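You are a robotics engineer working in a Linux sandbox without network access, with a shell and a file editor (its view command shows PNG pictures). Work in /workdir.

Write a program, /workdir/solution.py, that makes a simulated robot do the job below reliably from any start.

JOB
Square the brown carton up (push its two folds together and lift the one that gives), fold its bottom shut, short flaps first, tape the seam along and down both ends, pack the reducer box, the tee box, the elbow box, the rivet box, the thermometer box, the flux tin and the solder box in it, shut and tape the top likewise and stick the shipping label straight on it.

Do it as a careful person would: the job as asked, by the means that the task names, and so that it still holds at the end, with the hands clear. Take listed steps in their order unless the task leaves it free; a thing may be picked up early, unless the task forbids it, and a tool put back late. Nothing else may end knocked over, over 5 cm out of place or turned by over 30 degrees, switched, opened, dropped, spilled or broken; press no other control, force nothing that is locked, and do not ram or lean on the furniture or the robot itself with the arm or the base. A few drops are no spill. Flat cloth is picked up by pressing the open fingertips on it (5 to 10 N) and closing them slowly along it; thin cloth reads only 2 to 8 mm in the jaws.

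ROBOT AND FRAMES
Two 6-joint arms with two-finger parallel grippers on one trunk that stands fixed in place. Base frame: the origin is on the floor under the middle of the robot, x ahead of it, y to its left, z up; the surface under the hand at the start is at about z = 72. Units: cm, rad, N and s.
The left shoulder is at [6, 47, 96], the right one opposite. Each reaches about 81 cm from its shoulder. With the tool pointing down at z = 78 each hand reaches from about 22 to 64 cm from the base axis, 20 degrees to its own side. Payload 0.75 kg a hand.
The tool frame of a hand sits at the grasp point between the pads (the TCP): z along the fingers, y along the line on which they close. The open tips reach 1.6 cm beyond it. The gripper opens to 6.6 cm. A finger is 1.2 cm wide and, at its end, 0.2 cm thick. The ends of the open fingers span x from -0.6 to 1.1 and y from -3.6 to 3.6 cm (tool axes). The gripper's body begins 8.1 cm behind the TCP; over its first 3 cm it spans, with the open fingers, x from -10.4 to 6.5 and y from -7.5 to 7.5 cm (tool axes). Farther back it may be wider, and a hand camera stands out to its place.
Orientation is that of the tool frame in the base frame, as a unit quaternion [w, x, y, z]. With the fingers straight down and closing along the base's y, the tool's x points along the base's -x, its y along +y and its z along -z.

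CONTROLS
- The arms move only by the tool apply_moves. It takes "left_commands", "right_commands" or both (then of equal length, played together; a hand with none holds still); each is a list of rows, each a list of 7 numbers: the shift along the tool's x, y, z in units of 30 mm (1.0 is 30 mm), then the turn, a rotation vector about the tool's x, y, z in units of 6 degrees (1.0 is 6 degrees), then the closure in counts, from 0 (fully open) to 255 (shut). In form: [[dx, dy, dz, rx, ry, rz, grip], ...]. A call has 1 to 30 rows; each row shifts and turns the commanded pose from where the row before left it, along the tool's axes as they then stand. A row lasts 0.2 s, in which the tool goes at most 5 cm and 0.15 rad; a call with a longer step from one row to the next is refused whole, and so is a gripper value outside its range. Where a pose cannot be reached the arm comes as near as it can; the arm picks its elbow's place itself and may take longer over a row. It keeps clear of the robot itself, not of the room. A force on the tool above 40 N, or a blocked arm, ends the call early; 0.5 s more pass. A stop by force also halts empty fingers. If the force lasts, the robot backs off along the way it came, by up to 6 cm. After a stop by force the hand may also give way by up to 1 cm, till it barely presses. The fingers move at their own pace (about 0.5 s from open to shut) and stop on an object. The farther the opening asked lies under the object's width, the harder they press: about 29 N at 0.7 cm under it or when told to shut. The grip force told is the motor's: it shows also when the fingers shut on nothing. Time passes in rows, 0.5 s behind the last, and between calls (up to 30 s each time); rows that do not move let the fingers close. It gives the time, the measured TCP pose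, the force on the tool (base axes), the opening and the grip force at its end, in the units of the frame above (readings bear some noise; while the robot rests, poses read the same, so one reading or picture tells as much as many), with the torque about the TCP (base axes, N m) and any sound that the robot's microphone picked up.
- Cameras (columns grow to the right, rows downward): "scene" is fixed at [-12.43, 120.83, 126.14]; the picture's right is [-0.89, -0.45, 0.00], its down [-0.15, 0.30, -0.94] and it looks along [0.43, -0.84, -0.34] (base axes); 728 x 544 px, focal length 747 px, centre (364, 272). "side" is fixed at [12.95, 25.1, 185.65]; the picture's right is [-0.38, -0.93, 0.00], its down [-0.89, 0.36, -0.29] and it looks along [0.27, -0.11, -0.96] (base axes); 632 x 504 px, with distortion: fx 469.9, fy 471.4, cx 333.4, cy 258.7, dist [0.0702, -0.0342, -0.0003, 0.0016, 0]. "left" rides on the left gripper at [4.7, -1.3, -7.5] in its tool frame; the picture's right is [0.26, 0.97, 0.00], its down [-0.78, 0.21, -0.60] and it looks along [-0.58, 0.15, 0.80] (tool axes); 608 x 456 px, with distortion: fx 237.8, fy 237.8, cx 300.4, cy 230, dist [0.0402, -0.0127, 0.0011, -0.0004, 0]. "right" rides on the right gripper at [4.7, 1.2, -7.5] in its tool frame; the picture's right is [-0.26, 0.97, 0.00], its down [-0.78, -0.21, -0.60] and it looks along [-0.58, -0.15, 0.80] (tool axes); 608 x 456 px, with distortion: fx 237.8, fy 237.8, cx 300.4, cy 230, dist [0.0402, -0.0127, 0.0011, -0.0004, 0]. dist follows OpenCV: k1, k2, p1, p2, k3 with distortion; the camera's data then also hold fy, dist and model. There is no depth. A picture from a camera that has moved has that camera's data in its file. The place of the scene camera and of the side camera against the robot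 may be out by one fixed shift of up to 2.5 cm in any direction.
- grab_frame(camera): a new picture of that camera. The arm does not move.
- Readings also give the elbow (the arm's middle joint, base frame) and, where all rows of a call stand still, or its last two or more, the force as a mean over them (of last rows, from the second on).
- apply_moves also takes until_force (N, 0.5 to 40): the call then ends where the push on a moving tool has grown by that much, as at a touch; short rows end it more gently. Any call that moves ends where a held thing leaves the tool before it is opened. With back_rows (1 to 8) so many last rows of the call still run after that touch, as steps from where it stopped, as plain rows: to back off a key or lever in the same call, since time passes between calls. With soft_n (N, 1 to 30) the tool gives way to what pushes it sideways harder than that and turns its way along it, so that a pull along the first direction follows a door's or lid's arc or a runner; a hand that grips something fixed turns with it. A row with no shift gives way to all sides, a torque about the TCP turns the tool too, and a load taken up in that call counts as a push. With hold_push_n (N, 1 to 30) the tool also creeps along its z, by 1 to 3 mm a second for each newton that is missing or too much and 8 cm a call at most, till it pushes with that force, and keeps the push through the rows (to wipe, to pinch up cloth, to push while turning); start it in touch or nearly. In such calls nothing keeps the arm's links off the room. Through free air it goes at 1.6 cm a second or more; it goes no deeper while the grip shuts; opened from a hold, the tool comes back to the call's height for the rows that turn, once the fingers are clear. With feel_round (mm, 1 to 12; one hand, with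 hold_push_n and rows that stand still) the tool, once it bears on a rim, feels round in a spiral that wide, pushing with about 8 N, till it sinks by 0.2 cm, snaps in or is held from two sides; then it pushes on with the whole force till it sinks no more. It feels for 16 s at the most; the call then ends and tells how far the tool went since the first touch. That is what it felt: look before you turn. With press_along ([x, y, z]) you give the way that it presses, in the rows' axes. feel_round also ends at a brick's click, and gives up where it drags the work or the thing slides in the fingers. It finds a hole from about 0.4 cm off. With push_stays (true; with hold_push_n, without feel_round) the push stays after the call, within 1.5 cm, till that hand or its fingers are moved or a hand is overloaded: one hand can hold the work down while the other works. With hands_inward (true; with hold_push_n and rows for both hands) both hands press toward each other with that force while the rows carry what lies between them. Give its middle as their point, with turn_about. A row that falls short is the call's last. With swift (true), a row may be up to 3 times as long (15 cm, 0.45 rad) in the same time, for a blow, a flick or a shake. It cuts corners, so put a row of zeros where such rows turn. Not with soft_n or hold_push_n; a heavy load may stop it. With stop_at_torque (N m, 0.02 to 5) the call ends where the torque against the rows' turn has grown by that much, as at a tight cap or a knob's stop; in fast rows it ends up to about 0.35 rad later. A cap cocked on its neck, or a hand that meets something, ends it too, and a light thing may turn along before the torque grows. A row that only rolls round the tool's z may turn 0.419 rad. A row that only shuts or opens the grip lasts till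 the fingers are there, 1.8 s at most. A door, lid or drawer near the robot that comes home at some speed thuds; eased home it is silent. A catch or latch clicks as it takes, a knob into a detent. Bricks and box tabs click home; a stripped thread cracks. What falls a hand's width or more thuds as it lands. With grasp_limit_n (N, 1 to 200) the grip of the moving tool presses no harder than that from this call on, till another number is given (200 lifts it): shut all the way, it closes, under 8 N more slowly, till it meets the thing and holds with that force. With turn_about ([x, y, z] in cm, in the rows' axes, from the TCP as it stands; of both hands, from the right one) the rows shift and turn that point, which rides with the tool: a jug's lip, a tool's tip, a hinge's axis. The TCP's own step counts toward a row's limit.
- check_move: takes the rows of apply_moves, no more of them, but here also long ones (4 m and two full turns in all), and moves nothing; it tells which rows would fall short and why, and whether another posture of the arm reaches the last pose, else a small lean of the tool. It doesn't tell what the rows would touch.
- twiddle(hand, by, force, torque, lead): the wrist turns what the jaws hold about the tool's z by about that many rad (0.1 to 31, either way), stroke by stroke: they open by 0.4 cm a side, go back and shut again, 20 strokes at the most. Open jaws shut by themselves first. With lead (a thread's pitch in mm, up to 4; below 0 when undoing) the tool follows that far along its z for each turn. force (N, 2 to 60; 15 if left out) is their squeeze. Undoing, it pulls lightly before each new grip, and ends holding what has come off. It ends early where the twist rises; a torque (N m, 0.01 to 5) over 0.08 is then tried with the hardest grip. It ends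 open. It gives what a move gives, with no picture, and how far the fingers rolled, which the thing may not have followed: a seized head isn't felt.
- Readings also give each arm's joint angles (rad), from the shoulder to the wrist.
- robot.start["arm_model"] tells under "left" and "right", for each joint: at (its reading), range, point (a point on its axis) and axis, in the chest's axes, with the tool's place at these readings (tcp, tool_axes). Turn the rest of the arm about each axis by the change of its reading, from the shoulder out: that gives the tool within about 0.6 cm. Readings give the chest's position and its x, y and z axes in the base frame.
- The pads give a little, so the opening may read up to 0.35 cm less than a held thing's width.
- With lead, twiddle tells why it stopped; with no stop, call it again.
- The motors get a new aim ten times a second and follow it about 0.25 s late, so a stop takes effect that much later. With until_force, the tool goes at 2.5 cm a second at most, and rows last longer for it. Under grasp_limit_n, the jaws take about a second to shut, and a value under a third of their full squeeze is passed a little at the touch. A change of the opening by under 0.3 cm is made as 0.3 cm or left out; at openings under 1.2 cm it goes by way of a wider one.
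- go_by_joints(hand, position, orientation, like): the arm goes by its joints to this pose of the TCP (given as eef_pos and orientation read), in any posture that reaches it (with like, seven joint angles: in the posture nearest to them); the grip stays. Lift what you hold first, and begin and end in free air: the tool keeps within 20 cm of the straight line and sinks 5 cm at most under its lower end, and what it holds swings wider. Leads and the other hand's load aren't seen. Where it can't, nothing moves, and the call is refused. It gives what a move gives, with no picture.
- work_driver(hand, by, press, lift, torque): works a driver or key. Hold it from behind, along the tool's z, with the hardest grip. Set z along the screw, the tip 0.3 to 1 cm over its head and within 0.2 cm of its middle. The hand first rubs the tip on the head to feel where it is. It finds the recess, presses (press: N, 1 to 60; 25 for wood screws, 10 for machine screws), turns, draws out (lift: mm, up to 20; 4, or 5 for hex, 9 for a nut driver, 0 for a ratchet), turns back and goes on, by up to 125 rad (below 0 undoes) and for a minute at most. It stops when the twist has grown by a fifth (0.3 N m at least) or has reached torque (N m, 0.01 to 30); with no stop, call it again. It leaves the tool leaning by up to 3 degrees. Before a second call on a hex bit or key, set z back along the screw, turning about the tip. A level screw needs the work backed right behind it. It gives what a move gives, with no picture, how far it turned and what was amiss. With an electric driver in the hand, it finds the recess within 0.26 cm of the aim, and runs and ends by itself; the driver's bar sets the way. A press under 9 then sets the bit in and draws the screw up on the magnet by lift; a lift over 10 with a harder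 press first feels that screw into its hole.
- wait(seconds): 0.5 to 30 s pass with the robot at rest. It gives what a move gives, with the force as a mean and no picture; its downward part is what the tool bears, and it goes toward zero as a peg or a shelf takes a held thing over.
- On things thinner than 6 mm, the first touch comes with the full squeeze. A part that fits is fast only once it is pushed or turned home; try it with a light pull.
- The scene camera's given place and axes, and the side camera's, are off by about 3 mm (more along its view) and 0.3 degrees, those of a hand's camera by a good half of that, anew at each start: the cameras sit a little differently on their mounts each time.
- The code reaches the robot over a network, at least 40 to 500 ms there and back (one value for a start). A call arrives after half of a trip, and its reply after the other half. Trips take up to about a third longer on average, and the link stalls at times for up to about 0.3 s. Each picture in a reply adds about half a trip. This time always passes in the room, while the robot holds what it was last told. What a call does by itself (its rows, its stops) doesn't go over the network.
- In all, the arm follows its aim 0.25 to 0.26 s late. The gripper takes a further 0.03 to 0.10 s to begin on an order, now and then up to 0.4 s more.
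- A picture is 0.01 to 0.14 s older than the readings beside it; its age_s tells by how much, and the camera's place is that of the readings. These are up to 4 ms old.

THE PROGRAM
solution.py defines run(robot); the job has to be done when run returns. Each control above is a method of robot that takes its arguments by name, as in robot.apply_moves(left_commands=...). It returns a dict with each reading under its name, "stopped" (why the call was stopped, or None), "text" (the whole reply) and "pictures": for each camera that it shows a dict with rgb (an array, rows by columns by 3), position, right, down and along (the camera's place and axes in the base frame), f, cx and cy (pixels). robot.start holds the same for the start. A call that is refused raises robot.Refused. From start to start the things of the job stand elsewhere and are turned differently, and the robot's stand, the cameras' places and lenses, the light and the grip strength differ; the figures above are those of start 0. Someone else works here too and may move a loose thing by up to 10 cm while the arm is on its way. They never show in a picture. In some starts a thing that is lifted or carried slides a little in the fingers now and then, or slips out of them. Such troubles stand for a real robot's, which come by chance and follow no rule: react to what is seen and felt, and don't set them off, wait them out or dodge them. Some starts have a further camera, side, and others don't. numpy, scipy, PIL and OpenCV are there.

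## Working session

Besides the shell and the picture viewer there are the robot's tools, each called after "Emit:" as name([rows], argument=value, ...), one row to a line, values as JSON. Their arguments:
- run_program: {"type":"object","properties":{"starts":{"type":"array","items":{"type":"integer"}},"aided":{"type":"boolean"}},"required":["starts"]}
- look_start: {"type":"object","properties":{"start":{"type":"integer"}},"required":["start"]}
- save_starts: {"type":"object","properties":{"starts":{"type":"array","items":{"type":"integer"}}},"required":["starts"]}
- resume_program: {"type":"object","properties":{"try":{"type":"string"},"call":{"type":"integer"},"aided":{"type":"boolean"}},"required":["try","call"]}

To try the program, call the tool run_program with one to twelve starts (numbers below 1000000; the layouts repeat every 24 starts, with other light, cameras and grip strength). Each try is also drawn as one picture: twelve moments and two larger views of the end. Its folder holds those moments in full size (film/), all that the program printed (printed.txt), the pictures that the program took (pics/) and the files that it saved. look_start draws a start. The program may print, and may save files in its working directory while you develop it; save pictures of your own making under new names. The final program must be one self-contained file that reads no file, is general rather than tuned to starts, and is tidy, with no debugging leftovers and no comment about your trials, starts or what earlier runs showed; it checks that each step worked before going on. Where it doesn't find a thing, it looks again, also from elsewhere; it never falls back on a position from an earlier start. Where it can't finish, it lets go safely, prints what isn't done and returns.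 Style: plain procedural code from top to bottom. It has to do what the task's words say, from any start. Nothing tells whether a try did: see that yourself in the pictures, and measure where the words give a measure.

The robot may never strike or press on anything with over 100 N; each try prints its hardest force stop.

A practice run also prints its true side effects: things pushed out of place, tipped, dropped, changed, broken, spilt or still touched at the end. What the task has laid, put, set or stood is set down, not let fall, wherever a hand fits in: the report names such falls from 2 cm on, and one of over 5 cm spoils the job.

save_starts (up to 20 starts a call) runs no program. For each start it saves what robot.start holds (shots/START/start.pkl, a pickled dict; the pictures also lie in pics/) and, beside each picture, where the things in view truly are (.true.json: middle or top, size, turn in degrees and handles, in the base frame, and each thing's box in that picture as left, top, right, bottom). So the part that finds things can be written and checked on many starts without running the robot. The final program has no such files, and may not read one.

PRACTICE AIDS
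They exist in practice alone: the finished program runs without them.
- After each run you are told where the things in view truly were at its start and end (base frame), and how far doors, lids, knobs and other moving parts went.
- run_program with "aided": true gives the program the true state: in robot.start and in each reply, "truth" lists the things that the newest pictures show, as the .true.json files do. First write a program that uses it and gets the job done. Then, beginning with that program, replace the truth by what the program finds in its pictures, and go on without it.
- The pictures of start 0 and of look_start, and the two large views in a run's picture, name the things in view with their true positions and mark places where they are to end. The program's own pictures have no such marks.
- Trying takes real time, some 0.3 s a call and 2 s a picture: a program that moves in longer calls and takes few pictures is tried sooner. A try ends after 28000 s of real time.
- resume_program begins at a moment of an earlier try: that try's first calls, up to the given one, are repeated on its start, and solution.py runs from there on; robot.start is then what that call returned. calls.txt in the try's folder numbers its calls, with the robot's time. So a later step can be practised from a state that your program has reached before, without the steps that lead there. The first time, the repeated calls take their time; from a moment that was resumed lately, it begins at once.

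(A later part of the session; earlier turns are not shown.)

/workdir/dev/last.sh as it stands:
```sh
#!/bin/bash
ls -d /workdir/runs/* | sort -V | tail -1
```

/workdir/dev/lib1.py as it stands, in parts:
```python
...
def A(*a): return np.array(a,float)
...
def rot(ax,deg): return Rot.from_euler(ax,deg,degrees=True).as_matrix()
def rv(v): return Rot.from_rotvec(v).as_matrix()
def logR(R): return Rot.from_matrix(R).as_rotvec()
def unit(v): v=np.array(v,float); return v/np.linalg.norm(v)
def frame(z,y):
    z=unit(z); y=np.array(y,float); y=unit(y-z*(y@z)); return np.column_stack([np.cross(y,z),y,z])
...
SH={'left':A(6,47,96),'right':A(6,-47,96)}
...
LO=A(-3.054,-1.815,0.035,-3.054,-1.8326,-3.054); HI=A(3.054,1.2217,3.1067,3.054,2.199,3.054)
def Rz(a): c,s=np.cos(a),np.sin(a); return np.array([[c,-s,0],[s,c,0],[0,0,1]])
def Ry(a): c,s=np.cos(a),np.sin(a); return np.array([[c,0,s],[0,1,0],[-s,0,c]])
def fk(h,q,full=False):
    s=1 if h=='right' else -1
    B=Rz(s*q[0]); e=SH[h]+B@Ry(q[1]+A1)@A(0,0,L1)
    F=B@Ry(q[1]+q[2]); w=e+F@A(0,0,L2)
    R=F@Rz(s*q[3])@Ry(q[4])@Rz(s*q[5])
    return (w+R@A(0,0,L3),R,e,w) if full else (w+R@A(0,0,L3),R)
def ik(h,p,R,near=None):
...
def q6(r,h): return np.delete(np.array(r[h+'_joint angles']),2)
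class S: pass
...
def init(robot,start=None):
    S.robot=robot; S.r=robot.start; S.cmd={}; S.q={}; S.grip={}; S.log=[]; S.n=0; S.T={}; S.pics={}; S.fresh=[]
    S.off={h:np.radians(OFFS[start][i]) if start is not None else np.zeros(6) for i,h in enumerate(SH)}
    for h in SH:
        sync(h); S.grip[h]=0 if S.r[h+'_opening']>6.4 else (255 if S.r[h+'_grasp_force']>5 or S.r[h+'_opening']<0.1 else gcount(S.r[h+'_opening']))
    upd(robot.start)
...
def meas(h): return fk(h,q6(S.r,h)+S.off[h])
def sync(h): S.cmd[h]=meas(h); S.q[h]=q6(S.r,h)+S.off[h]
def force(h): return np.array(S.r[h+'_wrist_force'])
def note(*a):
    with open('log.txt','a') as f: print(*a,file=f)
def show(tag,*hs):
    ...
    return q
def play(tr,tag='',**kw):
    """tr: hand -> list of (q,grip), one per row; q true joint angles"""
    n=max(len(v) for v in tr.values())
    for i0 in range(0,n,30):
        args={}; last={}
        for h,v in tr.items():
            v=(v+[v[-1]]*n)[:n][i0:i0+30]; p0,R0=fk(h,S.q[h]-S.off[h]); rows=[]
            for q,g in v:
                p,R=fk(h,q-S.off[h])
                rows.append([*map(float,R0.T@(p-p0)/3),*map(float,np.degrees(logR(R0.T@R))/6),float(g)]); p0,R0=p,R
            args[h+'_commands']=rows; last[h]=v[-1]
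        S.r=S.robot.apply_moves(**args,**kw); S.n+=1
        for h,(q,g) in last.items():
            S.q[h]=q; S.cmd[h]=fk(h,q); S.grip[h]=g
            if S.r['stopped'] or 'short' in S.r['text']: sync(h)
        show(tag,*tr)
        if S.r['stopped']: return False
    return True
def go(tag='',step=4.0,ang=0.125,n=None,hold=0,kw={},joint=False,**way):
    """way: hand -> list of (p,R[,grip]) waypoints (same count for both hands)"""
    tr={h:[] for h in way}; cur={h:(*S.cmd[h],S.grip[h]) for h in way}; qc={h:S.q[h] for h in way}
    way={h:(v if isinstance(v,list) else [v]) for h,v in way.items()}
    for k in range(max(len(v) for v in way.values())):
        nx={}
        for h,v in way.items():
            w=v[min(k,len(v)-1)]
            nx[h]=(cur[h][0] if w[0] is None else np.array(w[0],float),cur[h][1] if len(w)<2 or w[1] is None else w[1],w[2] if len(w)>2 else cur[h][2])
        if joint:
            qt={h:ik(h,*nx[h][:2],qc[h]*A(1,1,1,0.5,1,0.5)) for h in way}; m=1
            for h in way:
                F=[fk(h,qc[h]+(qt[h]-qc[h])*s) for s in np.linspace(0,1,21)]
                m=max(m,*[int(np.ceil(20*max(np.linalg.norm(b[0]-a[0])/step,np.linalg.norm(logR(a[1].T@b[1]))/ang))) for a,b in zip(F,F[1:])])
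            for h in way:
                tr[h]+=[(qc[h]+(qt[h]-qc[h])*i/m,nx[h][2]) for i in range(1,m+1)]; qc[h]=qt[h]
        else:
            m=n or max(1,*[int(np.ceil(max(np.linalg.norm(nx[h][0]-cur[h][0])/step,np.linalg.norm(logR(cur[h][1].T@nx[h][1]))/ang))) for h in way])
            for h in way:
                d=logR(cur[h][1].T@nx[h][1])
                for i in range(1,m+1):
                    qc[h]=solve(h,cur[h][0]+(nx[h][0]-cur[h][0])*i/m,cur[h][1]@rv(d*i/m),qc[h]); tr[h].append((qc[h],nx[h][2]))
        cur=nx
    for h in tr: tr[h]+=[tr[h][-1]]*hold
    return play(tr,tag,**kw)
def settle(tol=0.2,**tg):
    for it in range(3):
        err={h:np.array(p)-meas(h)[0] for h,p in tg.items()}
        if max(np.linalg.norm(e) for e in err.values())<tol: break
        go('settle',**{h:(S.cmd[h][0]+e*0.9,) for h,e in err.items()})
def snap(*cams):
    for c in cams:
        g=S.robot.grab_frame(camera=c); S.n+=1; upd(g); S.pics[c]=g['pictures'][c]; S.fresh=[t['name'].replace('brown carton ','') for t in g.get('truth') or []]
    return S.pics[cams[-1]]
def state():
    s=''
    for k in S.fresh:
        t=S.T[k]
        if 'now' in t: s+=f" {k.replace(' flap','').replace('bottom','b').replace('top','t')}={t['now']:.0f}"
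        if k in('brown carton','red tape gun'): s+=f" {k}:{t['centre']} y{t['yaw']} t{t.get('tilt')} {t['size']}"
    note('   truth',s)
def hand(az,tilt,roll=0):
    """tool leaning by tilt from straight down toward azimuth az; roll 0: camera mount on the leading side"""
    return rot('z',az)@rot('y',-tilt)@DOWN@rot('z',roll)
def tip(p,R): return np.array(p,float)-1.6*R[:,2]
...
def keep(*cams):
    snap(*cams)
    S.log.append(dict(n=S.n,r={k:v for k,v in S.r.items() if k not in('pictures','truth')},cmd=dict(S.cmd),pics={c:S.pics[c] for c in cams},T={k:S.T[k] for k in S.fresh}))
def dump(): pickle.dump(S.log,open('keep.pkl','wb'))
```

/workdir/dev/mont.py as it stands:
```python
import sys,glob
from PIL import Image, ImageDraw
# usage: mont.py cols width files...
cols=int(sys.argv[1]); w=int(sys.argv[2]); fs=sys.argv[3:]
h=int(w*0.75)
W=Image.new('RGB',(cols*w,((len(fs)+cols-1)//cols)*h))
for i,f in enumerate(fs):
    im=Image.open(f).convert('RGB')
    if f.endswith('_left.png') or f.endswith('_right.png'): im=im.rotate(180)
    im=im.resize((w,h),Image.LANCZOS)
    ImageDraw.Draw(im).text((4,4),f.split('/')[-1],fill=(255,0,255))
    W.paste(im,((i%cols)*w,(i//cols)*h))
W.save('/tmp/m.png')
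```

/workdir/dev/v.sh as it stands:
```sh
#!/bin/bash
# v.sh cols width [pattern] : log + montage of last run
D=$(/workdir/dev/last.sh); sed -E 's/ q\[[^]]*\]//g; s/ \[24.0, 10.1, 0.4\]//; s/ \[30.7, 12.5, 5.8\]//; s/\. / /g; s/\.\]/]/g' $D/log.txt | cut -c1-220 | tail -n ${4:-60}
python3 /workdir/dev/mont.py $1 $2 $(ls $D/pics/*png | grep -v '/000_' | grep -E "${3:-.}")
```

```bash
cd /workdir; dev/v.sh 5 360
```

```text
[1 3] above l p[45.1 10.1 84.6] d[-0.1 0.3 -0 ] a1 F[-5 5 0] o0.0 r p[45 -21.3 84 ] d[-0.2 0.2 -0.5] a1 F[7 5 -2] o0.0
[2 4] low l p[45.6 9.8 77.1] d[0.5 -0.1 0.5] a1 F[2 -0 1] o0.0 r p[45.4 -21.2 77.3] d[0.2 0.3 0.7] a1 F[1 1 1] o0.0
[3 7] touch l p[45.6 9.8 74.9] d[0 0 0] a0 F[1 -2 2] o0.0 STOP row 8 (left hand): the force on the tool changed by as much as was as
[4 10] touch r p[45.4 -21.2 75.1] d[0 0 0] a0 F[-1 -1 3] o0.0 STOP row 8 (right hand): the force on the tool changed by as much as was a
[5 12] drag l p[41.3 11.1 74.7] d[0.7 0.3 0.2] a0 F[7 -6 1] o0.0 r p[41.4 -20.4 75.1] d[1 -0.2 0.4] a1 F[6 2 4] o0.0
[6 13] up l p[40.6 11.1 78.8] d[0 0.3 -0.7] a1 F[5 -6 -3] o0.0 r p[40.2 -20.2 78.9] d[-0.2 -0 -0.8] a1 F[4 2 -4] o0.0
   truth  brown carton:[41.7, 3.6, 72.2] y-90.0 t0 left wall=2 back wall=178 left b=0 back b=0 left t=0 front b=0
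[8 16] above l p[41.2 17.4 78.7] d[-0.5 0.3 -0.9] a1 F[-0 -0 -4] o2.7 r p[41.6 -27.1 79.1] d[-0.1 0.1 -0.5] a1 F[5 2 -3] o2.7
[9 18] low l p[41.6 16.9 76.1] d[-0.1 -0.2 0.5] a0 F[-1 2 2] o2.7 r p[41.9 -26.6 76.3] d[0.2 0.6 0.8] a1 F[-0 1 4] o2.7
[10 19] settle l p[41.8 16.9 75.8] d[0 -0.3 0.7] a1 F[0 0 3] o2.7 r p[41.8 -26.6 75.9] d[0.3 1 1 ] a2 F[0 2 8] o2.7
[11 20] settle l p[41.8 17.1 75.6] d[0.1 -0.3 0.7] a1 F[0 -2 2] o2.7 r p[41.7 -26.6 75.7] d[0.2 1.5 1.2] a3 F[1 4 10] o2.7
[12 21] settle l p[41.8 17.1 75.6] d[0.3 -0.3 0.6] a1 F[1 -1 2] o2.7 r p[41.8 -27.3 75.4] d[0.4 1.3 1 ] a3 F[1 3 10] o2.7
[13 23] touch l p[41.7 17.1 74 ] d[0 0 0] a0 F[-2 0 1] o2.7 STOP row 6 (left hand): the force on the tool changed by as much as was as
[14 25] touch r p[41.9 -27 75.1] d[0 0 0] a0 F[2 3 -0] o2.7 STOP row 3 (right hand): the force on the tool changed by as much as was a
   truth  brown carton:[41.7, 3.6, 72.2] y-90.0 t0 left wall=2 red tape gun:[45.5, -36.4, 76.4] y8.0 t9 left b=0 left t=0 back wall=178 front b=0
[16 27] in l p[41.7 16.1 74 ] d[0 0.3 0.2] a0 F[-4 5 1] o2.7 r p[41.7 -25.8 74.1] d[0 -0.6 0.3] a1 F[-4 -2 2] o2.7
   truth  brown carton:[41.6, 4.0, 72.2] y-90.0 t0 left wall=2 red tape gun:[45.5, -36.9, 76.1] y8.0 t0 left b=0 left t=0 back wall=178 front b=0
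[18 29] th10 l p[41.8 16 74.1] d[0.1 0.2 0.2] a0 F[-4 2 1] o2.7 r p[41.4 -25.5 75.5] d[-0.3 -0.8 -0.8] a2 F[-0 -1 -5] o2.7
   truth  brown carton:[41.6, 3.9, 72.2] y-90.0 t0 left wall=2 left b=0 left t=0 red tape gun:[45.5, -36.9, 76.1] y8.0 t0 back wall=178 front b=0
[20 31] th20 l p[41.8 15.4 74.1] d[0.1 0.2 0.2] a0 F[-6 6 2] o2.7 r p[41.4 -25.1 78.1] d[-0.3 -0.7 -0.7] a2 F[1 -1 -4] o2.7
   truth  brown carton:[41.6, 3.3, 72.2] y-90.0 t0 left wall=2 left b=0 back wall=178 left t=0 red tape gun:[45.5, -36.9, 76.1] y8.0 t0 back b=0
[22 34] th35 l p[41.8 14.1 74.1] d[0.1 0.4 0.2] a1 F[-3 4 2] o2.7 r p[41.8 -24.7 81.6] d[0.1 -0.4 -0.5] a1 F[4 3 -3] o2.7
   truth  brown carton:[41.6, 1.9, 72.2] y-90.0 t0 left wall=2 left b=0 left t=0 back wall=178 red tape gun:[45.5, -36.9, 76.1] y8.0 t0 front b=0
[24 36] th50 l p[42 12.6 74 ] d[0.3 1.6 -0.6] a2 F[-2 9 8] o2.7 r p[41.8 -24.6 84.3] d[0.1 -0.4 -0.5] a1 F[4 2 -3] o2.7
   truth  brown carton:[41.7, 0.2, 72.2] y-91.0 t0 left wall=2 left b=0 left t=0 back wall=178 red tape gun:[45.5, -37.0, 76.1] y8.0 t0 front b=0
[26 38] th65 l p[42.6 9.7 75.2] d[0.9 1.9 -0.8] a2 F[1 8 -1] o2.7 r p[41.8 -24.4 85.9] d[0.1 -0.4 -0.5] a1 F[6 2 -4] o2.7
   truth  brown carton:[42.2, -3.0, 72.9] y-87.0 t3 left wall=3 left t=0 back wall=177 left b=0 back b=0 front t=0
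[28 40] th80 l p[42.5 9.9 75.6] d[0.8 2 -1.8] a3 F[4 5 -6] o2.7 r p[42 -21.8 87.4] d[0.3 -0.6 0.3] a1 F[-2 0 2] o2.7
   truth  brown carton:[42.2, -3.0, 73.3] y-87.0 t4 left wall=4 left t=0 left b=0 back wall=176 front t=0 back b=0
[30 42] th90 l p[42.6 10 77 ] d[0.9 1.3 -0.3] a2 F[0 7 0] o2.7 r p[41.8 -19.4 87.2] d[0.1 -0.6 0.1] a1 F[-4 -2 2] o2.7
   truth  brown carton:[42.3, -3.0, 74.3] y-87.0 t7 left wall=5 left t=0 back wall=175 left b=0 back b=0 front t=0
[32 44] th100 l p[42.6 10.1 77.4] d[0.9 0.6 0.3] a1 F[1 4 2] o2.7 r p[41.9 -16.9 87 ] d[0.2 -0.6 0.2] a1 F[-5 -2 2] o2.7
   truth  brown carton:[42.1, -3.1, 74.7] y-87.0 t7 left wall=5 left t=0 back wall=175 left b=0 back b=0 front t=0
[34 46] th110 l p[42.1 10.1 77.3] d[0.4 -0.1 0.4] a0 F[1 -1 1] o2.7 r p[41.7 -14.7 86.4] d[0 -0.7 0.2] a1 F[-5 -3 2] o2.7
   truth  brown carton:[41.8, -3.2, 74.5] y-86.0 t8 left wall=5 left t=0 back wall=175 left b=0 back b=0 front t=0
[36 51] off r p[41.9 -28.2 85.8] d[0.2 -0.3 -0.4] a2 F[5 1 -4] o2.7
   truth  brown carton:[41.8, -3.0, 72.2] y-86.0 t0 left wall=2 left t=0 left b=0 back wall=178 red tape gun:[47.2, -38.5, 76.1] y3.0 t0 front t=0
[38 55] off l p[41.6 12.2 88.3] d[-0.1 -0.1 -0.6] a0 F[6 -3 -4] o2.7
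   truth  brown carton:[41.8, -3.0, 72.2] y-86.0 t0 back wall=178 red tape gun:[47.2, -38.5, 76.1] y3.0 t0 back b=0 back t=0 left wall=2 left t=0
```

View /tmp/m.png

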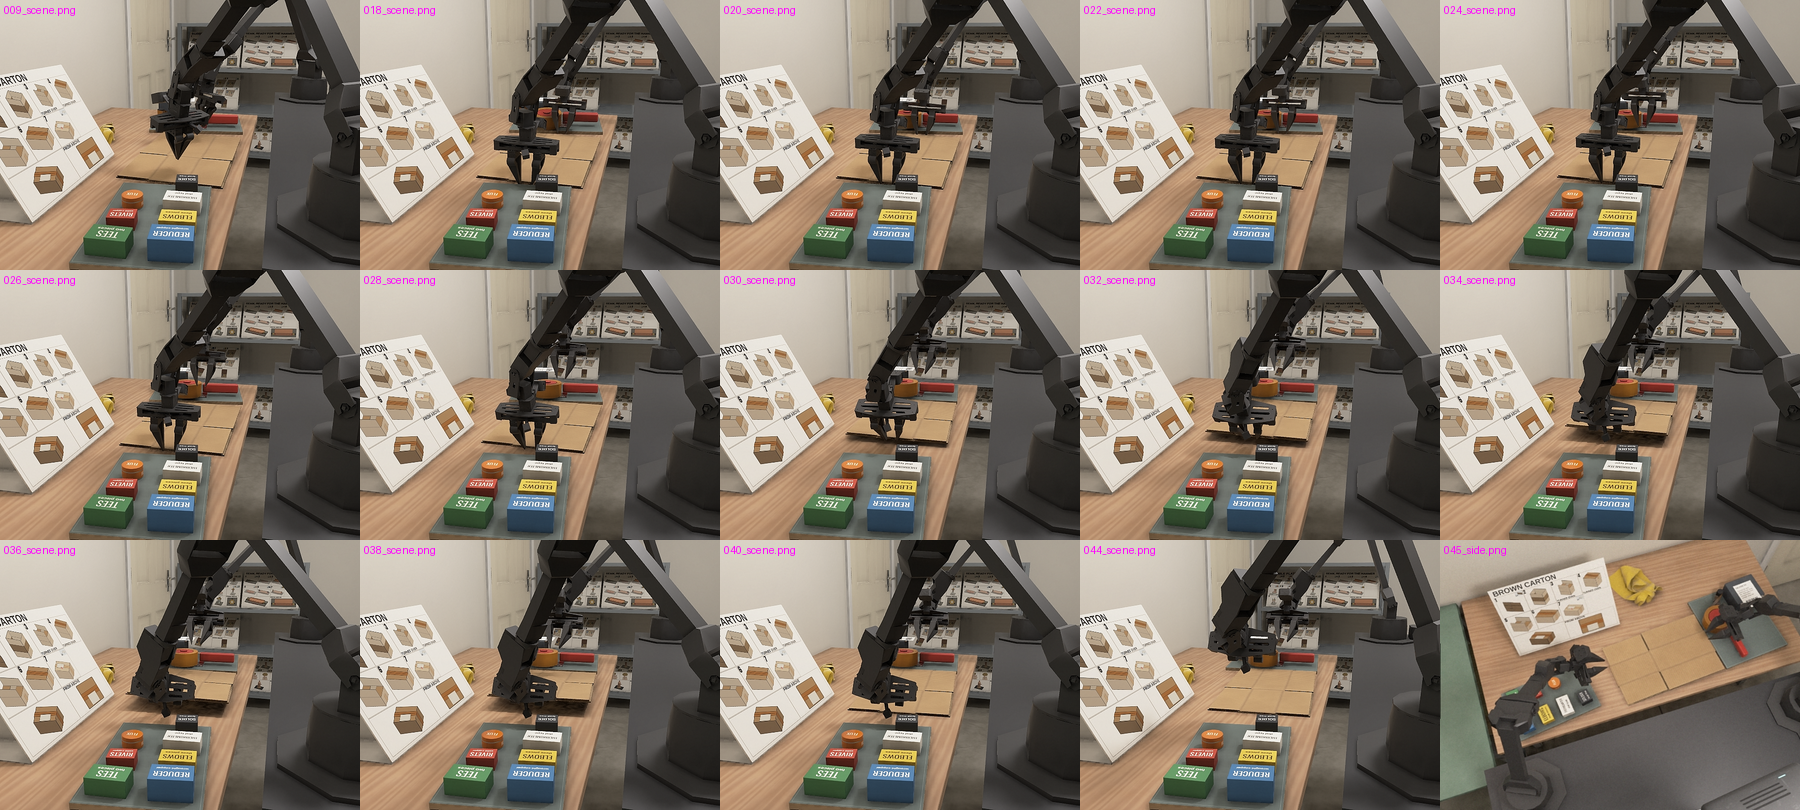

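```bash
cd /workdir
cat > /tmp/a.py <<'E'
exec(open('dev/lib1.py').read())
for d in('runs/008_start8','runs/008_start11'):
  L=pickle.load(open(d+'/keep.pkl','rb'))
  for h in SH:
    prev=None; X=[];Y=[];G=[]
    for e in L:
        if h not in e['pics']: continue
        q=q6(e['r'],h); qc=ik(h,*e['cmd'][h],q)
        if prev is not None and np.abs(qc-q).max()>0.003:
            pp,RR=prev; p,R=e['cmd'][h]; qb=ik(h,p+(pp-p)*0.15,R@rv(0.15*logR(R.T@RR)),q)
            X.append(qc-qb); Y.append(np.degrees(q-qc)); G.append(q)
        prev=e['cmd'][h]
    X=np.array(X);Y=np.array(Y)
    print(d,h)
    for j in range(6): print('  j',j+1,'pos',np.sort(Y[X[:,j]>0.004,j]).round(2),'neg',np.sort(Y[X[:,j]<-0.004,j]).round(2))
E
python3 /tmp/a.py
```

```text
runs/008_start8 left
  j 1 pos [0.07 0.13] neg [0.16]
  j 2 pos [-0.39 -0.06  0.1 ] neg [0.34 1.39]
  j 3 pos [-0.49 -0.19] neg [0.39 0.48 0.96]
  j 4 pos [] neg [-0.74  0.11]
  j 5 pos [-0.6   0.11  0.12] neg [0.16 0.39]
  j 6 pos [-0.15 -0.11  0.26] neg [0.13 0.19 0.2  0.62]
runs/008_start8 right
  j 1 pos [-0.45 -0.1  -0.05] neg [0.   0.04]
  j 2 pos [-1.04 -0.97 -0.76 -0.53 -0.5 ] neg [0.62 0.64 0.78]
  j 3 pos [-0.43 -0.2  -0.19 -0.01] neg [0.42 0.65 0.9  1.19 1.39]
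  j 4 pos [-0.05  0.35  0.41] neg [0.57 0.64]
  j 5 pos [-0.5  -0.47 -0.45 -0.29 -0.2 ] neg [-0.08  0.16  0.39]
  j 6 pos [-0.64 -0.46 -0.45 -0.26 -0.26] neg [-0.14 -0.04  0.06  0.18  0.19  0.2 ]
runs/008_start11 left
  j 1 pos [0.01 0.07 0.24] neg [0.   0.16]
  j 2 pos [-0.5  -0.35 -0.28 -0.24 -0.01] neg [1.27 1.37 1.58]
  j 3 pos [-1.24 -0.75 -0.48 -0.37] neg [0.02 0.39 0.39 0.48 0.59]
  j 4 pos [-1.02 -0.85 -0.68] neg [-0.34 -0.29]
  j 5 pos [-0.39 -0.24 -0.18  0.03  0.24] neg [0.55 0.57 0.68]
  j 6 pos [-0.32 -0.23 -0.18  0.01  0.15] neg [-0.16  0.06  0.08  0.18  0.42  0.55]
runs/008_start11 right
  j 1 pos [-0.39 -0.22] neg [-0.36]
  j 2 pos [-0.68 -0.35 -0.24] neg [0.17 0.87]
  j 3 pos [-0.6  -0.08] neg [0.48 0.62 1.08]
  j 4 pos [] neg [0.75 0.92]
  j 5 pos [-0.52 -0.16  0.03] neg [0.05 0.57]
  j 6 pos [-0.71 -0.43 -0.34] neg [-0.68 -0.22 -0.15  0.33]
```

```bash
cd /workdir; cat > dev/e3.py <<'E'
def run(robot):
    init(robot); rng=np.random.default_rng(1); D=[]
    for (x,y,z,az,t) in [(35,-35,100,20,0),(42,-14,98,45,15),(42,-10,102,50,55),(25,-30,100,40,10),(50,-25,104,30,40),(35,-12,104,80,80)]:
        go('id',joint=True,**{h:(A(x,s*y,z),hand(s*az,t)) for h,s in(('right',1),('left',-1))})
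        q0=dict(S.q)
        for k in range(9):
            tr={};dq={}
            for h in SH:
                while True:
                    qt=q0[h]+rng.uniform(-1,1,6)*0.05
                    if np.abs(qt-S.q[h]).min()>0.02: break
                dq[h]=qt-S.q[h]; tr[h]=[(S.q[h]+dq[h]*(i+1)/4,0) for i in range(4)]
            play(tr,'id')
            for h in SH: D.append((h,S.q[h],dq[h],q6(S.r,h),force(h)))
    pickle.dump(D,open('id.pkl','wb'))
E
cat dev/lib1.py dev/e3.py > solution.py
```

```text
(no output)
```

Emit:
run_program(starts=[8,1])

```text
start 8: the program ran to its end; ended at 110 s after 60 calls; force stops 0; side effects: none; picture: runs/010_start8/film.png
truly, at the start (base frame, cm): brown carton middle [45.4, 2.7, 72.2], turned -90.0 degrees; reducer box middle [32.1, 45.3, 75.2], turned 9.0 degrees; brown carton inside top [41.0, 2.7, 80.8], turned -90.0 degrees; tee box middle [42.4, 46.7, 74.8], turned 4.0 degrees; elbow box middle [33.1, 37.6, 74.6], turned 8.0 degrees; rivet box middle [43.5, 39.0, 74.5], turned 11.0 degrees; thermometer box middle [34.2, 29.9, 74.7], turned 5.0 degrees; flux tin middle [44.5, 31.2, 74.6], turned 7.0 degrees; solder box middle [35.2, 22.1, 75.0], turned 10.0 degrees; shipping label middle [54.9, -49.4, 80.7], turned -80.0 degrees; brown carton front bottom flap middle [36.1, 2.7, 72.2], turned to 0.0 degrees (shut 90.0, open 0.0); brown carton left bottom flap middle [36.4, 6.2, 72.9], turned to 0.0 degrees (shut 90.0, open 0.0); brown carton back bottom flap middle [36.1, -14.3, 73.2], turned to 0.0 degrees (shut 90.0, open 0.0); brown carton left wall middle [45.4, 6.2, 72.9], turned to 2.0 degrees (shut 90.0, open 0.0); order board middle [38.8, 34.4, 72.6], turned 7.0 degrees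; brown carton back wall middle [45.5, -14.3, 73.2], turned to 178.0 degrees (shut 90.0, open 0.0)
truly, at the end (base frame, cm): brown carton middle [45.4, 2.7, 72.2], turned -90.0 degrees; reducer box middle [32.1, 45.3, 75.2], turned 9.0 degrees; brown carton inside top [41.0, 2.7, 80.8], turned -90.0 degrees; tee box middle [42.4, 46.7, 74.8], turned 4.0 degrees; elbow box middle [33.1, 37.6, 74.6], turned 8.0 degrees; rivet box middle [43.5, 39.0, 74.5], turned 11.0 degrees; thermometer box middle [34.2, 29.9, 74.7], turned 5.0 degrees; flux tin middle [44.5, 31.2, 74.6], turned 7.0 degrees; solder box middle [35.2, 22.1, 75.0], turned 10.0 degrees; shipping label middle [54.9, -49.4, 80.7], turned -80.0 degrees; brown carton left bottom flap middle [36.4, 6.2, 72.9], turned to 0.0 degrees (shut 90.0, open 0.0); brown carton back bottom flap middle [36.1, -14.3, 73.2], turned to 0.0 degrees (shut 90.0, open 0.0); brown carton left wall middle [45.4, 6.2, 72.9], turned to 2.0 degrees (shut 90.0, open 0.0); brown carton front bottom flap middle [36.1, 2.7, 72.2], turned to 0.0 degrees (shut 90.0, open 0.0); brown carton back wall middle [45.5, -14.3, 73.2], turned to 178.0 degrees (shut 90.0, open 0.0); brown carton left top flap middle [54.4, 6.2, 72.9], turned to 0.0 degrees (shut 90.0, open 0.0)
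truly, parts that move: brown carton front bottom flap turns from 90 (shut) to 0 (open) degrees: 0 at the start, 0 to 0 on the way, 0 at the end; brown carton left bottom flap turns from 90 (shut) to 0 (open) degrees: 0 at the start, 0 to 0 on the way, 0 at the end; brown carton back bottom flap turns from 90 (shut) to 0 (open) degrees: 0 at the start, 0 to 0 on the way, 0 at the end; brown carton left wall turns from 90 (shut) to 0 (open) degrees: 2 at the start, 2 to 2 on the way, 2 at the end; brown carton back wall turns from 90 (shut) to 0 (open) degrees: 178 at the start, 178 to 178 on the way, 178 at the end; brown carton back top flap turns from 90 (shut) to 0 (open) degrees: 0 at the start, 0 to 0 on the way, 0 at the end; brown carton left top flap turns from 90 (shut) to 0 (open) degrees: 0 at the start, 0 to 0 on the way, 0 at the end

start 1: the program ran to its end; ended at 97 s after 60 calls; force stops 0; side effects: none; picture: runs/010_start1/film.png
truly, at the start (base frame, cm): brown carton middle [38.5, 14.0, 72.2], turned -90.0 degrees; reducer box middle [55.2, 44.4, 75.2], turned -146.0 degrees; brown carton inside top [34.0, 14.0, 80.8], turned -90.0 degrees; tee box middle [46.4, 38.8, 74.8], turned -151.0 degrees; elbow box middle [51.1, 51.0, 74.6], turned -147.0 degrees; rivet box middle [42.3, 45.4, 74.5], turned -144.0 degrees; thermometer box middle [46.9, 57.6, 74.7], turned -150.0 degrees; flux tin middle [38.1, 52.0, 74.6], turned -148.0 degrees; solder box middle [42.8, 64.2, 75.0], turned -145.0 degrees; shipping label middle [49.0, -39.0, 80.7], turned -90.0 degrees; brown carton back bottom flap middle [29.1, -3.0, 73.2], turned to 0.0 degrees (shut 90.0, open 0.0); brown carton back wall middle [38.5, -3.0, 73.2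], turned to 178.0 degrees (shut 90.0, open 0.0); brown carton front bottom flap middle [29.1, 14.0, 72.2], turned to 0.0 degrees (shut 90.0, open 0.0); brown carton left bottom flap middle [29.5, 17.5, 72.9], turned to 0.0 degrees (shut 90.0, open 0.0); order board middle [44.6, 51.5, 72.6], turned -148.0 degrees; brown carton left wall middle [38.5, 17.5, 72.9], turned to 2.0 degrees (shut 90.0, open 0.0)
truly, at the end (base frame, cm): brown carton middle [38.5, 14.0, 72.2], turned -90.0 degrees; reducer box middle [55.2, 44.4, 75.2], turned -146.0 degrees; brown carton inside top [34.0, 14.0, 80.8], turned -90.0 degrees; tee box middle [46.4, 38.8, 74.8], turned -151.0 degrees; elbow box middle [51.1, 51.0, 74.6], turned -147.0 degrees; rivet box middle [42.3, 45.4, 74.5], turned -144.0 degrees; thermometer box middle [46.9, 57.6, 74.7], turned -150.0 degrees; flux tin middle [38.1, 52.0, 74.6], turned -148.0 degrees; solder box middle [42.8, 64.2, 75.0], turned -145.0 degrees; shipping label middle [49.0, -39.0, 80.7], turned -90.0 degrees; brown carton left wall middle [38.5, 17.5, 72.9], turned to 2.0 degrees (shut 90.0, open 0.0); brown carton left top flap middle [47.5, 17.5, 72.9], turned to 0.0 degrees (shut 90.0, open 0.0); brown carton left bottom flap middle [29.5, 17.5, 72.9], turned to 0.0 degrees (shut 90.0, open 0.0); brown carton front top flap middle [47.9, 14.0, 72.2], turned to 0.0 degrees (shut 90.0, open 0.0); brown carton front bottom flap middle [29.1, 14.0, 72.2], turned to 0.0 degrees (shut 90.0, open 0.0); red tape gun middle [41.9, -23.2, 76.1], turned 0.0 degrees
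truly, parts that move: brown carton back bottom flap turns from 90 (shut) to 0 (open) degrees: 0 at the start, 0 to 0 on the way, 0 at the end; brown carton back wall turns from 90 (shut) to 0 (open) degrees: 178 at the start, 178 to 178 on the way, 178 at the end; brown carton front bottom flap turns from 90 (shut) to 0 (open) degrees: 0 at the start, 0 to 0 on the way, 0 at the end; brown carton left bottom flap turns from 90 (shut) to 0 (open) degrees: 0 at the start, 0 to 0 on the way, 0 at the end; brown carton left wall turns from 90 (shut) to 0 (open) degrees: 2 at the start, 2 to 2 on the way, 2 at the end; brown carton left top flap turns from 90 (shut) to 0 (open) degrees: 0 at the start, 0 to 0 on the way, 0 at the end; brown carton front top flap turns from 90 (shut) to 0 (open) degrees: 0 at the start, 0 to 0 on the way, 0 at the end; brown carton back top flap turns from 90 (shut) to 0 (open) degrees: 0 at the start, 0 to 0 on the way, 0 at the end
```

```bash
cd /workdir; cat > /tmp/a.py <<'E'
exec(open('dev/lib1.py').read())
import glob
from scipy.optimize import least_squares
def lev(h,q):
    p,R,e,w=fk(h,q,True); B=Rz((1 if h=='right' else -1)*q[0]); F=B@Ry(q[1]+q[2]); s=1 if h=='right' else -1
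    ax=[Z*s,B[:,1],B[:,1],F[:,2]*s,(F@Rz(s*q[3]))[:,1],R[:,2]*s]; pt=[SH[h],SH[h],e,w,w,w]
    ms=[(0.8,SH[h]+(e-SH[h])*0.7,1),(0.7,e+(w-e)*0.55,2),(0.75,w+R[:,2]*8-R[:,0]*1,4)]
    return np.array([sum(m*9.81*np.cross(c-pt[j],-Z)@ax[j]/100 for m,c,k in ms if j<=k or(j<6 and k==4)) for j in range(6)])
for d in sorted(glob.glob('runs/010*')):
  D=pickle.load(open(d+'/id.pkl','rb'))
  for h in SH:
    X=[x for x in D if x[0]==h]; T=np.array([lev(h,x[1]) for x in X]); Sg=np.sign([x[2] for x in X])
    def res(x):
        E=[]
        for (_,qc,dq,q,F) in X:
            p,R=fk(h,qc); E.append(np.degrees(q-ik(h,p+x[:3],rv(x[3:6]/50)@R,qc)))
        E=np.array(E); c=x[6:].reshape(3,6)
        return np.r_[(E+c[0]*Sg-c[1]*T+c[2]*Sg*np.abs(T)).ravel(),x[:6]*0.5,x[12:]*0.3]
    o=least_squares(res,np.zeros(24),loss='soft_l1',f_scale=0.2)
    print(d[-7:],h,'c0',o.x[:6],'\n fric',o.x[6:12],'sag',o.x[12:18],'loadfric',o.x[18:],'\n rms',o.fun[:6*len(X)].reshape(-1,6).std(0),'T',np.abs(T).mean(0))
E
python3 /tmp/a.py
```

```text
_start1 left c0 [ 0.03  0.11  0.1   0.28 -0.3   0.2 ] 
 fric [0.1  0.3  0.35 0.21 0.17 0.18] sag [-0.    0.13 -0.02  0.52  0.4  -0.  ] loadfric [-0.    0.07  0.04 -0.31  0.03  0.02] 
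 rms [0.19 0.19 0.22 0.48 0.22 0.53] T [0.   4.42 3.43 0.08 0.29 0.  ]
_start1 right c0 [-0.38 -0.23 -0.2   0.28  0.45  0.04] 
 fric [0.07 0.15 1.1  0.31 0.36 0.1 ] sag [ 0.    0.1  -0.15 -0.32  0.22  0.  ] loadfric [ 0.    0.09 -0.19 -0.36 -0.22  0.01] 
 rms [0.2  0.23 0.29 0.6  0.34 0.61] T [0.   4.41 3.43 0.08 0.29 0.  ]
_start8 left c0 [ 0.15  0.03  0.17  0.18 -0.48  0.13] 
 fric [0.17 0.19 0.52 0.12 0.25 0.11] sag [0.   0.09 0.06 0.07 0.71 0.03] loadfric [-0.    0.09 -0.03  0.12 -0.17 -0.01] 
 rms [0.12 0.15 0.19 0.45 0.23 0.5 ] T [0.   4.42 3.43 0.08 0.29 0.  ]
_start8 right c0 [-0.23 -0.13  0.06  0.26  0.08 -0.  ] 
 fric [0.13 0.12 0.73 0.12 0.32 0.12] sag [-0.    0.08 -0.01  0.08  0.15 -0.06] loadfric [-0.    0.11 -0.09  0.26 -0.14  0.03] 
 rms [0.13 0.12 0.23 0.4  0.27 0.41] T [0.   4.41 3.43 0.08 0.29 0.  ]
```

```bash
cd /workdir
python3 - <<'E'
s=open('dev/lib1.py').read()
s=s.replace("def sync(h): S.cmd[h]=meas(h); S.q[h]=q6(S.r,h)+S.off[h]\n","""def sync(h): S.cmd[h]=meas(h); S.q[h]=q6(S.r,h)+S.off[h]; S.sent[h]=fk(h,q6(S.r,h))
def lead(h,q,sgn):
    T=4.4*np.hypot(*(fk(h,q,True)[3]-SH[h])[:2])/42
    return np.radians(A(.12,.15+.09*T,.47,.2,.25,.12)*sgn-A(0,.1*T,0,0,0,0))
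""")
s=s.replace("S.fresh=[]\n","S.fresh=[]; S.sent={}; S.sgn={h:np.zeros(6) for h in SH}; S.bias={h:np.zeros(6) for h in SH}\n",1)
a=s.index('def play('); b=s.index('def go(')
s=s[:a]+'''def play(tr,tag='',free=False,**kw):
    """tr: hand -> list of (q,grip), one per row; q true joint angles"""
    n=max(len(v) for v in tr.values())
    for i0 in range(0,n,30):
        args={}; sent={}
        for h,v in tr.items():
            v=(v+[v[-1]]*n)[:n][i0:i0+30]; sent[h]=[S.sent[h]]; rows=[]
            for q,g in v:
                S.sgn[h]=np.clip(S.sgn[h]+(q-S.q[h])/0.002,-1,1); S.q[h]=q; S.grip[h]=g
                p0,R0=sent[h][-1]; p,R=fk(h,np.clip(q-S.off[h]-S.bias[h]+lead(h,q,S.sgn[h]),LO+0.004,HI-0.004))
                d=R0.T@(p-p0); w=logR(R0.T@R); d*=min(1,4.95/(np.linalg.norm(d)+1e-9)); w*=min(1,0.149/(np.linalg.norm(w)+1e-9))
                rows.append([*map(float,d/3),*map(float,np.degrees(w)/6),float(g)]); sent[h].append((p0+R0@d,R0@rv(w)))
            args[h+'_commands']=rows; S.sent[h]=sent[h][-1]; S.cmd[h]=fk(h,S.q[h])
        S.r=S.robot.apply_moves(**args,**kw); S.n+=1
        why=S.r['stopped'] or ''
        for h in tr:
            if why or h+' hand out of reach' in S.r['text']: sync(h)
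            if "row's line" in why:
                k=min(int(why.split('row ')[1].split()[0]),len(sent[h])-1); (a,_),(b,R)=sent[h][k-1],sent[h][k]
                if np.linalg.norm(b-a)>1e-3: u=unit(b-a); S.sent[h]=(a+u*((S.sent[h][0]-a)@u),R)
        show(tag,*tr)
        if why: return False
    if free:
        for h in tr: S.bias[h]+=0.6*np.clip(q6(S.r,h)+S.off[h]-S.q[h],-0.02,0.02)*A(1,1,1,0.3,1,0.3)
    return True
'''+s[b:]
s=s.replace("kw={},joint=False,**way","kw={},joint=False,free=False,**way").replace("return play(tr,tag,**kw)","return play(tr,tag,free,**kw)")
a=s.index('def settle('); b=s.index('def snap(')
s=s[:a]+'''def settle(*hs,tol=0.2):
    for it in range(2):
        bad=[h for h in hs if np.linalg.norm(meas(h)[0]-S.cmd[h][0])>tol]
        if not bad: break
        for h in bad:
            e=S.q[h]-q6(S.r,h)-S.off[h]; S.sgn[h]=np.where(np.abs(e)>0.002,np.sign(e),S.sgn[h])
        play({h:[(S.q[h],S.grip[h])]*2 for h in bad},'settle',True)
'''+s[b:]
open('dev/lib1.py','w').write(s)
E
cat > dev/e1.py <<'E'
def cart():
    c=S.T['brown carton']; C=A(*c['centre']); C[2]=72; ex=rot('z',c['yaw'])@A(1,0,0)
    return C,ex,np.cross(Z,ex),c['yaw']
def at(p,R,*g): return (tip(p,R),R,*g)
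def run(robot):
    init(robot,8)
    C,ex,ey,yaw=cart()
    RL=hand(-40,10); RR=hand(40,10)
    pl=C-7*ex; pr=C+24*ex
    go('above',joint=True,free=True,left=at(pl+11*Z,RL,255),right=at(pr+11*Z,RR,255))
    go('low',free=True,left=at(pl+2.5*Z,RL),right=at(pr+2.5*Z,RR))
    d=A(-5,1.5,0)
    go('drag',step=1,left=[at(pl+0.3*Z,RL),at(pl+d+0.3*Z,RL),at(pl+d+5*Z,RL)],right=[at(pr+0.6*Z,RR),at(pr+d+0.6*Z,RR),at(pr+d+5*Z,RR)])
    snap('scene'); state()
    C,ex,ey,yaw=cart()
    Lf=C-12*ex-1.5*ey; Rf=Lf+41*ex
    def HL(t): return rv(-np.radians(t)*ey)@rv(np.radians(10)*ex)@frame(-Z,-ex)
    def HR(t): return rv(np.radians(t)*ey)@rv(np.radians(22)*ex)@frame(-Z,-ex)
    RL=HL(0); RR=HR(20)
    note(RL[:,2],RR[:,2])
    go('above',joint=True,free=True,left=at(Lf-1.2*ex+6*Z,RL),right=at(Rf+0.9*ex+6*Z,RR))
    go('low',free=True,left=at(Lf-1.2*ex+2*Z,RL),right=at(Rf+0.9*ex+2*Z,RR)); settle('left','right')
    go('down',step=0.6,left=at(Lf-1.2*ex+0.1*Z,RL),right=at(Rf+0.9*ex+0.2*Z,RR))
    snap('scene'); state()
    for k in (0.5,1,1.5):
        go('in',step=0.5,left=at(Lf+0.3*k*ex+0.1*Z,RL),right=at(Rf-k*ex+0.2*Z,RR))
        snap('scene'); state()
    for th in (6,10,20,35,50,65,80,90,100,110):
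        t=np.radians(th); w=24+17*np.cos(t); sh=min(8.5,(41-w)*0.8)
        l=Lf+sh*ex; wd=np.cos(t)*ex+np.sin(t)*Z
        RL=HL(np.interp(th,[30,100],[0,55])); RR=HR(np.interp(th,[6,30,90],[20,35,55]))
        r=l+24*ex+17*wd-np.interp(th,[10,35,90],[1.5,0.8,0])*ex-np.interp(th,[0,20,90],[0.7,1.2,2.5])*Z
        l=l+np.interp(th,[40,80],[0,5])*wd+np.interp(th,[10,40],[0.45,-0.2])*ex
        go(f'th{th}',step=0.7,left=at(l+0.1*Z,RL),right=at(r,RR))
        snap('scene'); state()
    go('off',step=1,right=(S.cmd['right'][0]+14*ex,))
    snap('scene'); state()
    go('off',step=1,left=(S.cmd['left'][0]-2*ex+12*Z,))
    S.r=robot.wait(seconds=5)
    snap('scene','side'); state()
E
cat dev/lib1.py dev/e1.py > solution.py
```

```text
(no output)
```

Emit:
run_program(starts=[8], aided=true)

```text
start 8: the program ran to its end; ended at 63 s after 42 calls; force stops 1, the hardest at 40 N; side effects: none; picture: runs/011_start8/film.png
truly, at the start (base frame, cm): brown carton middle [45.4, 2.7, 72.2], turned -90.0 degrees; reducer box middle [32.1, 45.3, 75.2], turned 9.0 degrees; brown carton inside top [41.0, 2.7, 80.8], turned -90.0 degrees; tee box middle [42.4, 46.7, 74.8], turned 4.0 degrees; elbow box middle [33.1, 37.6, 74.6], turned 8.0 degrees; rivet box middle [43.5, 39.0, 74.5], turned 11.0 degrees; thermometer box middle [34.2, 29.9, 74.7], turned 5.0 degrees; flux tin middle [44.5, 31.2, 74.6], turned 7.0 degrees; solder box middle [35.2, 22.1, 75.0], turned 10.0 degrees; shipping label middle [54.9, -49.4, 80.7], turned -80.0 degrees; brown carton front bottom flap middle [36.1, 2.7, 72.2], turned to 0.0 degrees (shut 90.0, open 0.0); brown carton left bottom flap middle [36.4, 6.2, 72.9], turned to 0.0 degrees (shut 90.0, open 0.0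); brown carton back bottom flap middle [36.1, -14.3, 73.2], turned to 0.0 degrees (shut 90.0, open 0.0); brown carton left wall middle [45.4, 6.2, 72.9], turned to 2.0 degrees (shut 90.0, open 0.0); order board middle [38.8, 34.4, 72.6], turned 7.0 degrees; brown carton back wall middle [45.5, -14.3, 73.2], turned to 178.0 degrees (shut 90.0, open 0.0)
truly, at the end (base frame, cm): brown carton middle [40.6, -1.4, 72.2], turned -83.0 degrees; reducer box middle [32.1, 45.4, 75.2], turned 9.0 degrees; brown carton inside top [36.2, -2.0, 80.8], turned -83.0 degrees; tee box middle [42.4, 46.8, 74.8], turned 4.0 degrees; elbow box middle [33.1, 37.7, 74.6], turned 8.0 degrees; rivet box middle [43.5, 39.0, 74.5], turned 12.0 degrees; thermometer box middle [34.2, 29.9, 74.7], turned 5.0 degrees; flux tin middle [44.5, 31.3, 74.6], turned 7.0 degrees; solder box middle [34.9, 23.8, 75.0], turned 11.0 degrees; shipping label middle [54.9, -49.4, 80.7], turned -80.0 degrees; brown carton back bottom flap middle [33.5, -19.5, 73.1], turned to 0.3 degrees (shut 90.0, open 0.0); brown carton back wall middle [42.9, -18.3, 73.2], turned to 178.0 degrees (shut 90.0, open 0.0); red tape gun middle [45.2, -35.0, 76.1], turned 10.0 degrees; brown carton left wall middle [40.2, 2.0, 72.9], turned to 2.0 degrees (shut 90.0, open 0.0); brown carton back top flap middle [52.2, -17.1, 73.1], turned to 0.3 degrees (shut 90.0, open 0.0); brown carton left top flap middle [49.1, 3.2, 72.9], turned to 0.1 degrees (shut 90.0, open 0.0)
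truly, parts that move: brown carton front bottom flap turns from 90 (shut) to 0 (open) degrees: 0 at the start, 0 to 0.1 on the way, 0 at the end; brown carton left bottom flap turns from 90 (shut) to 0 (open) degrees: 0 at the start, 0 to 0.1 on the way, 0.1 at the end; brown carton back bottom flap turns from 90 (shut) to 0 (open) degrees: 0 at the start, 0 to 0.3 on the way, 0.3 at the end; brown carton left wall turns from 90 (shut) to 0 (open) degrees: 2 at the start, 2 to 2 on the way, 2 at the end; brown carton back wall turns from 90 (shut) to 0 (open) degrees: 178 at the start, 178 to 178 on the way, 178 at the end; brown carton left top flap turns from 90 (shut) to 0 (open) degrees: 0 at the start, 0 to 0.1 on the way, 0.1 at the end; brown carton front top flap turns from 90 (shut) to 0 (open) degrees: 0 at the start, 0 to 0 on the way, 0 at the end; brown carton back top flap turns from 90 (shut) to 0 (open) degrees: 0.3 at the start, 0.3 to 0.3 on the way, 0.3 at the end
```

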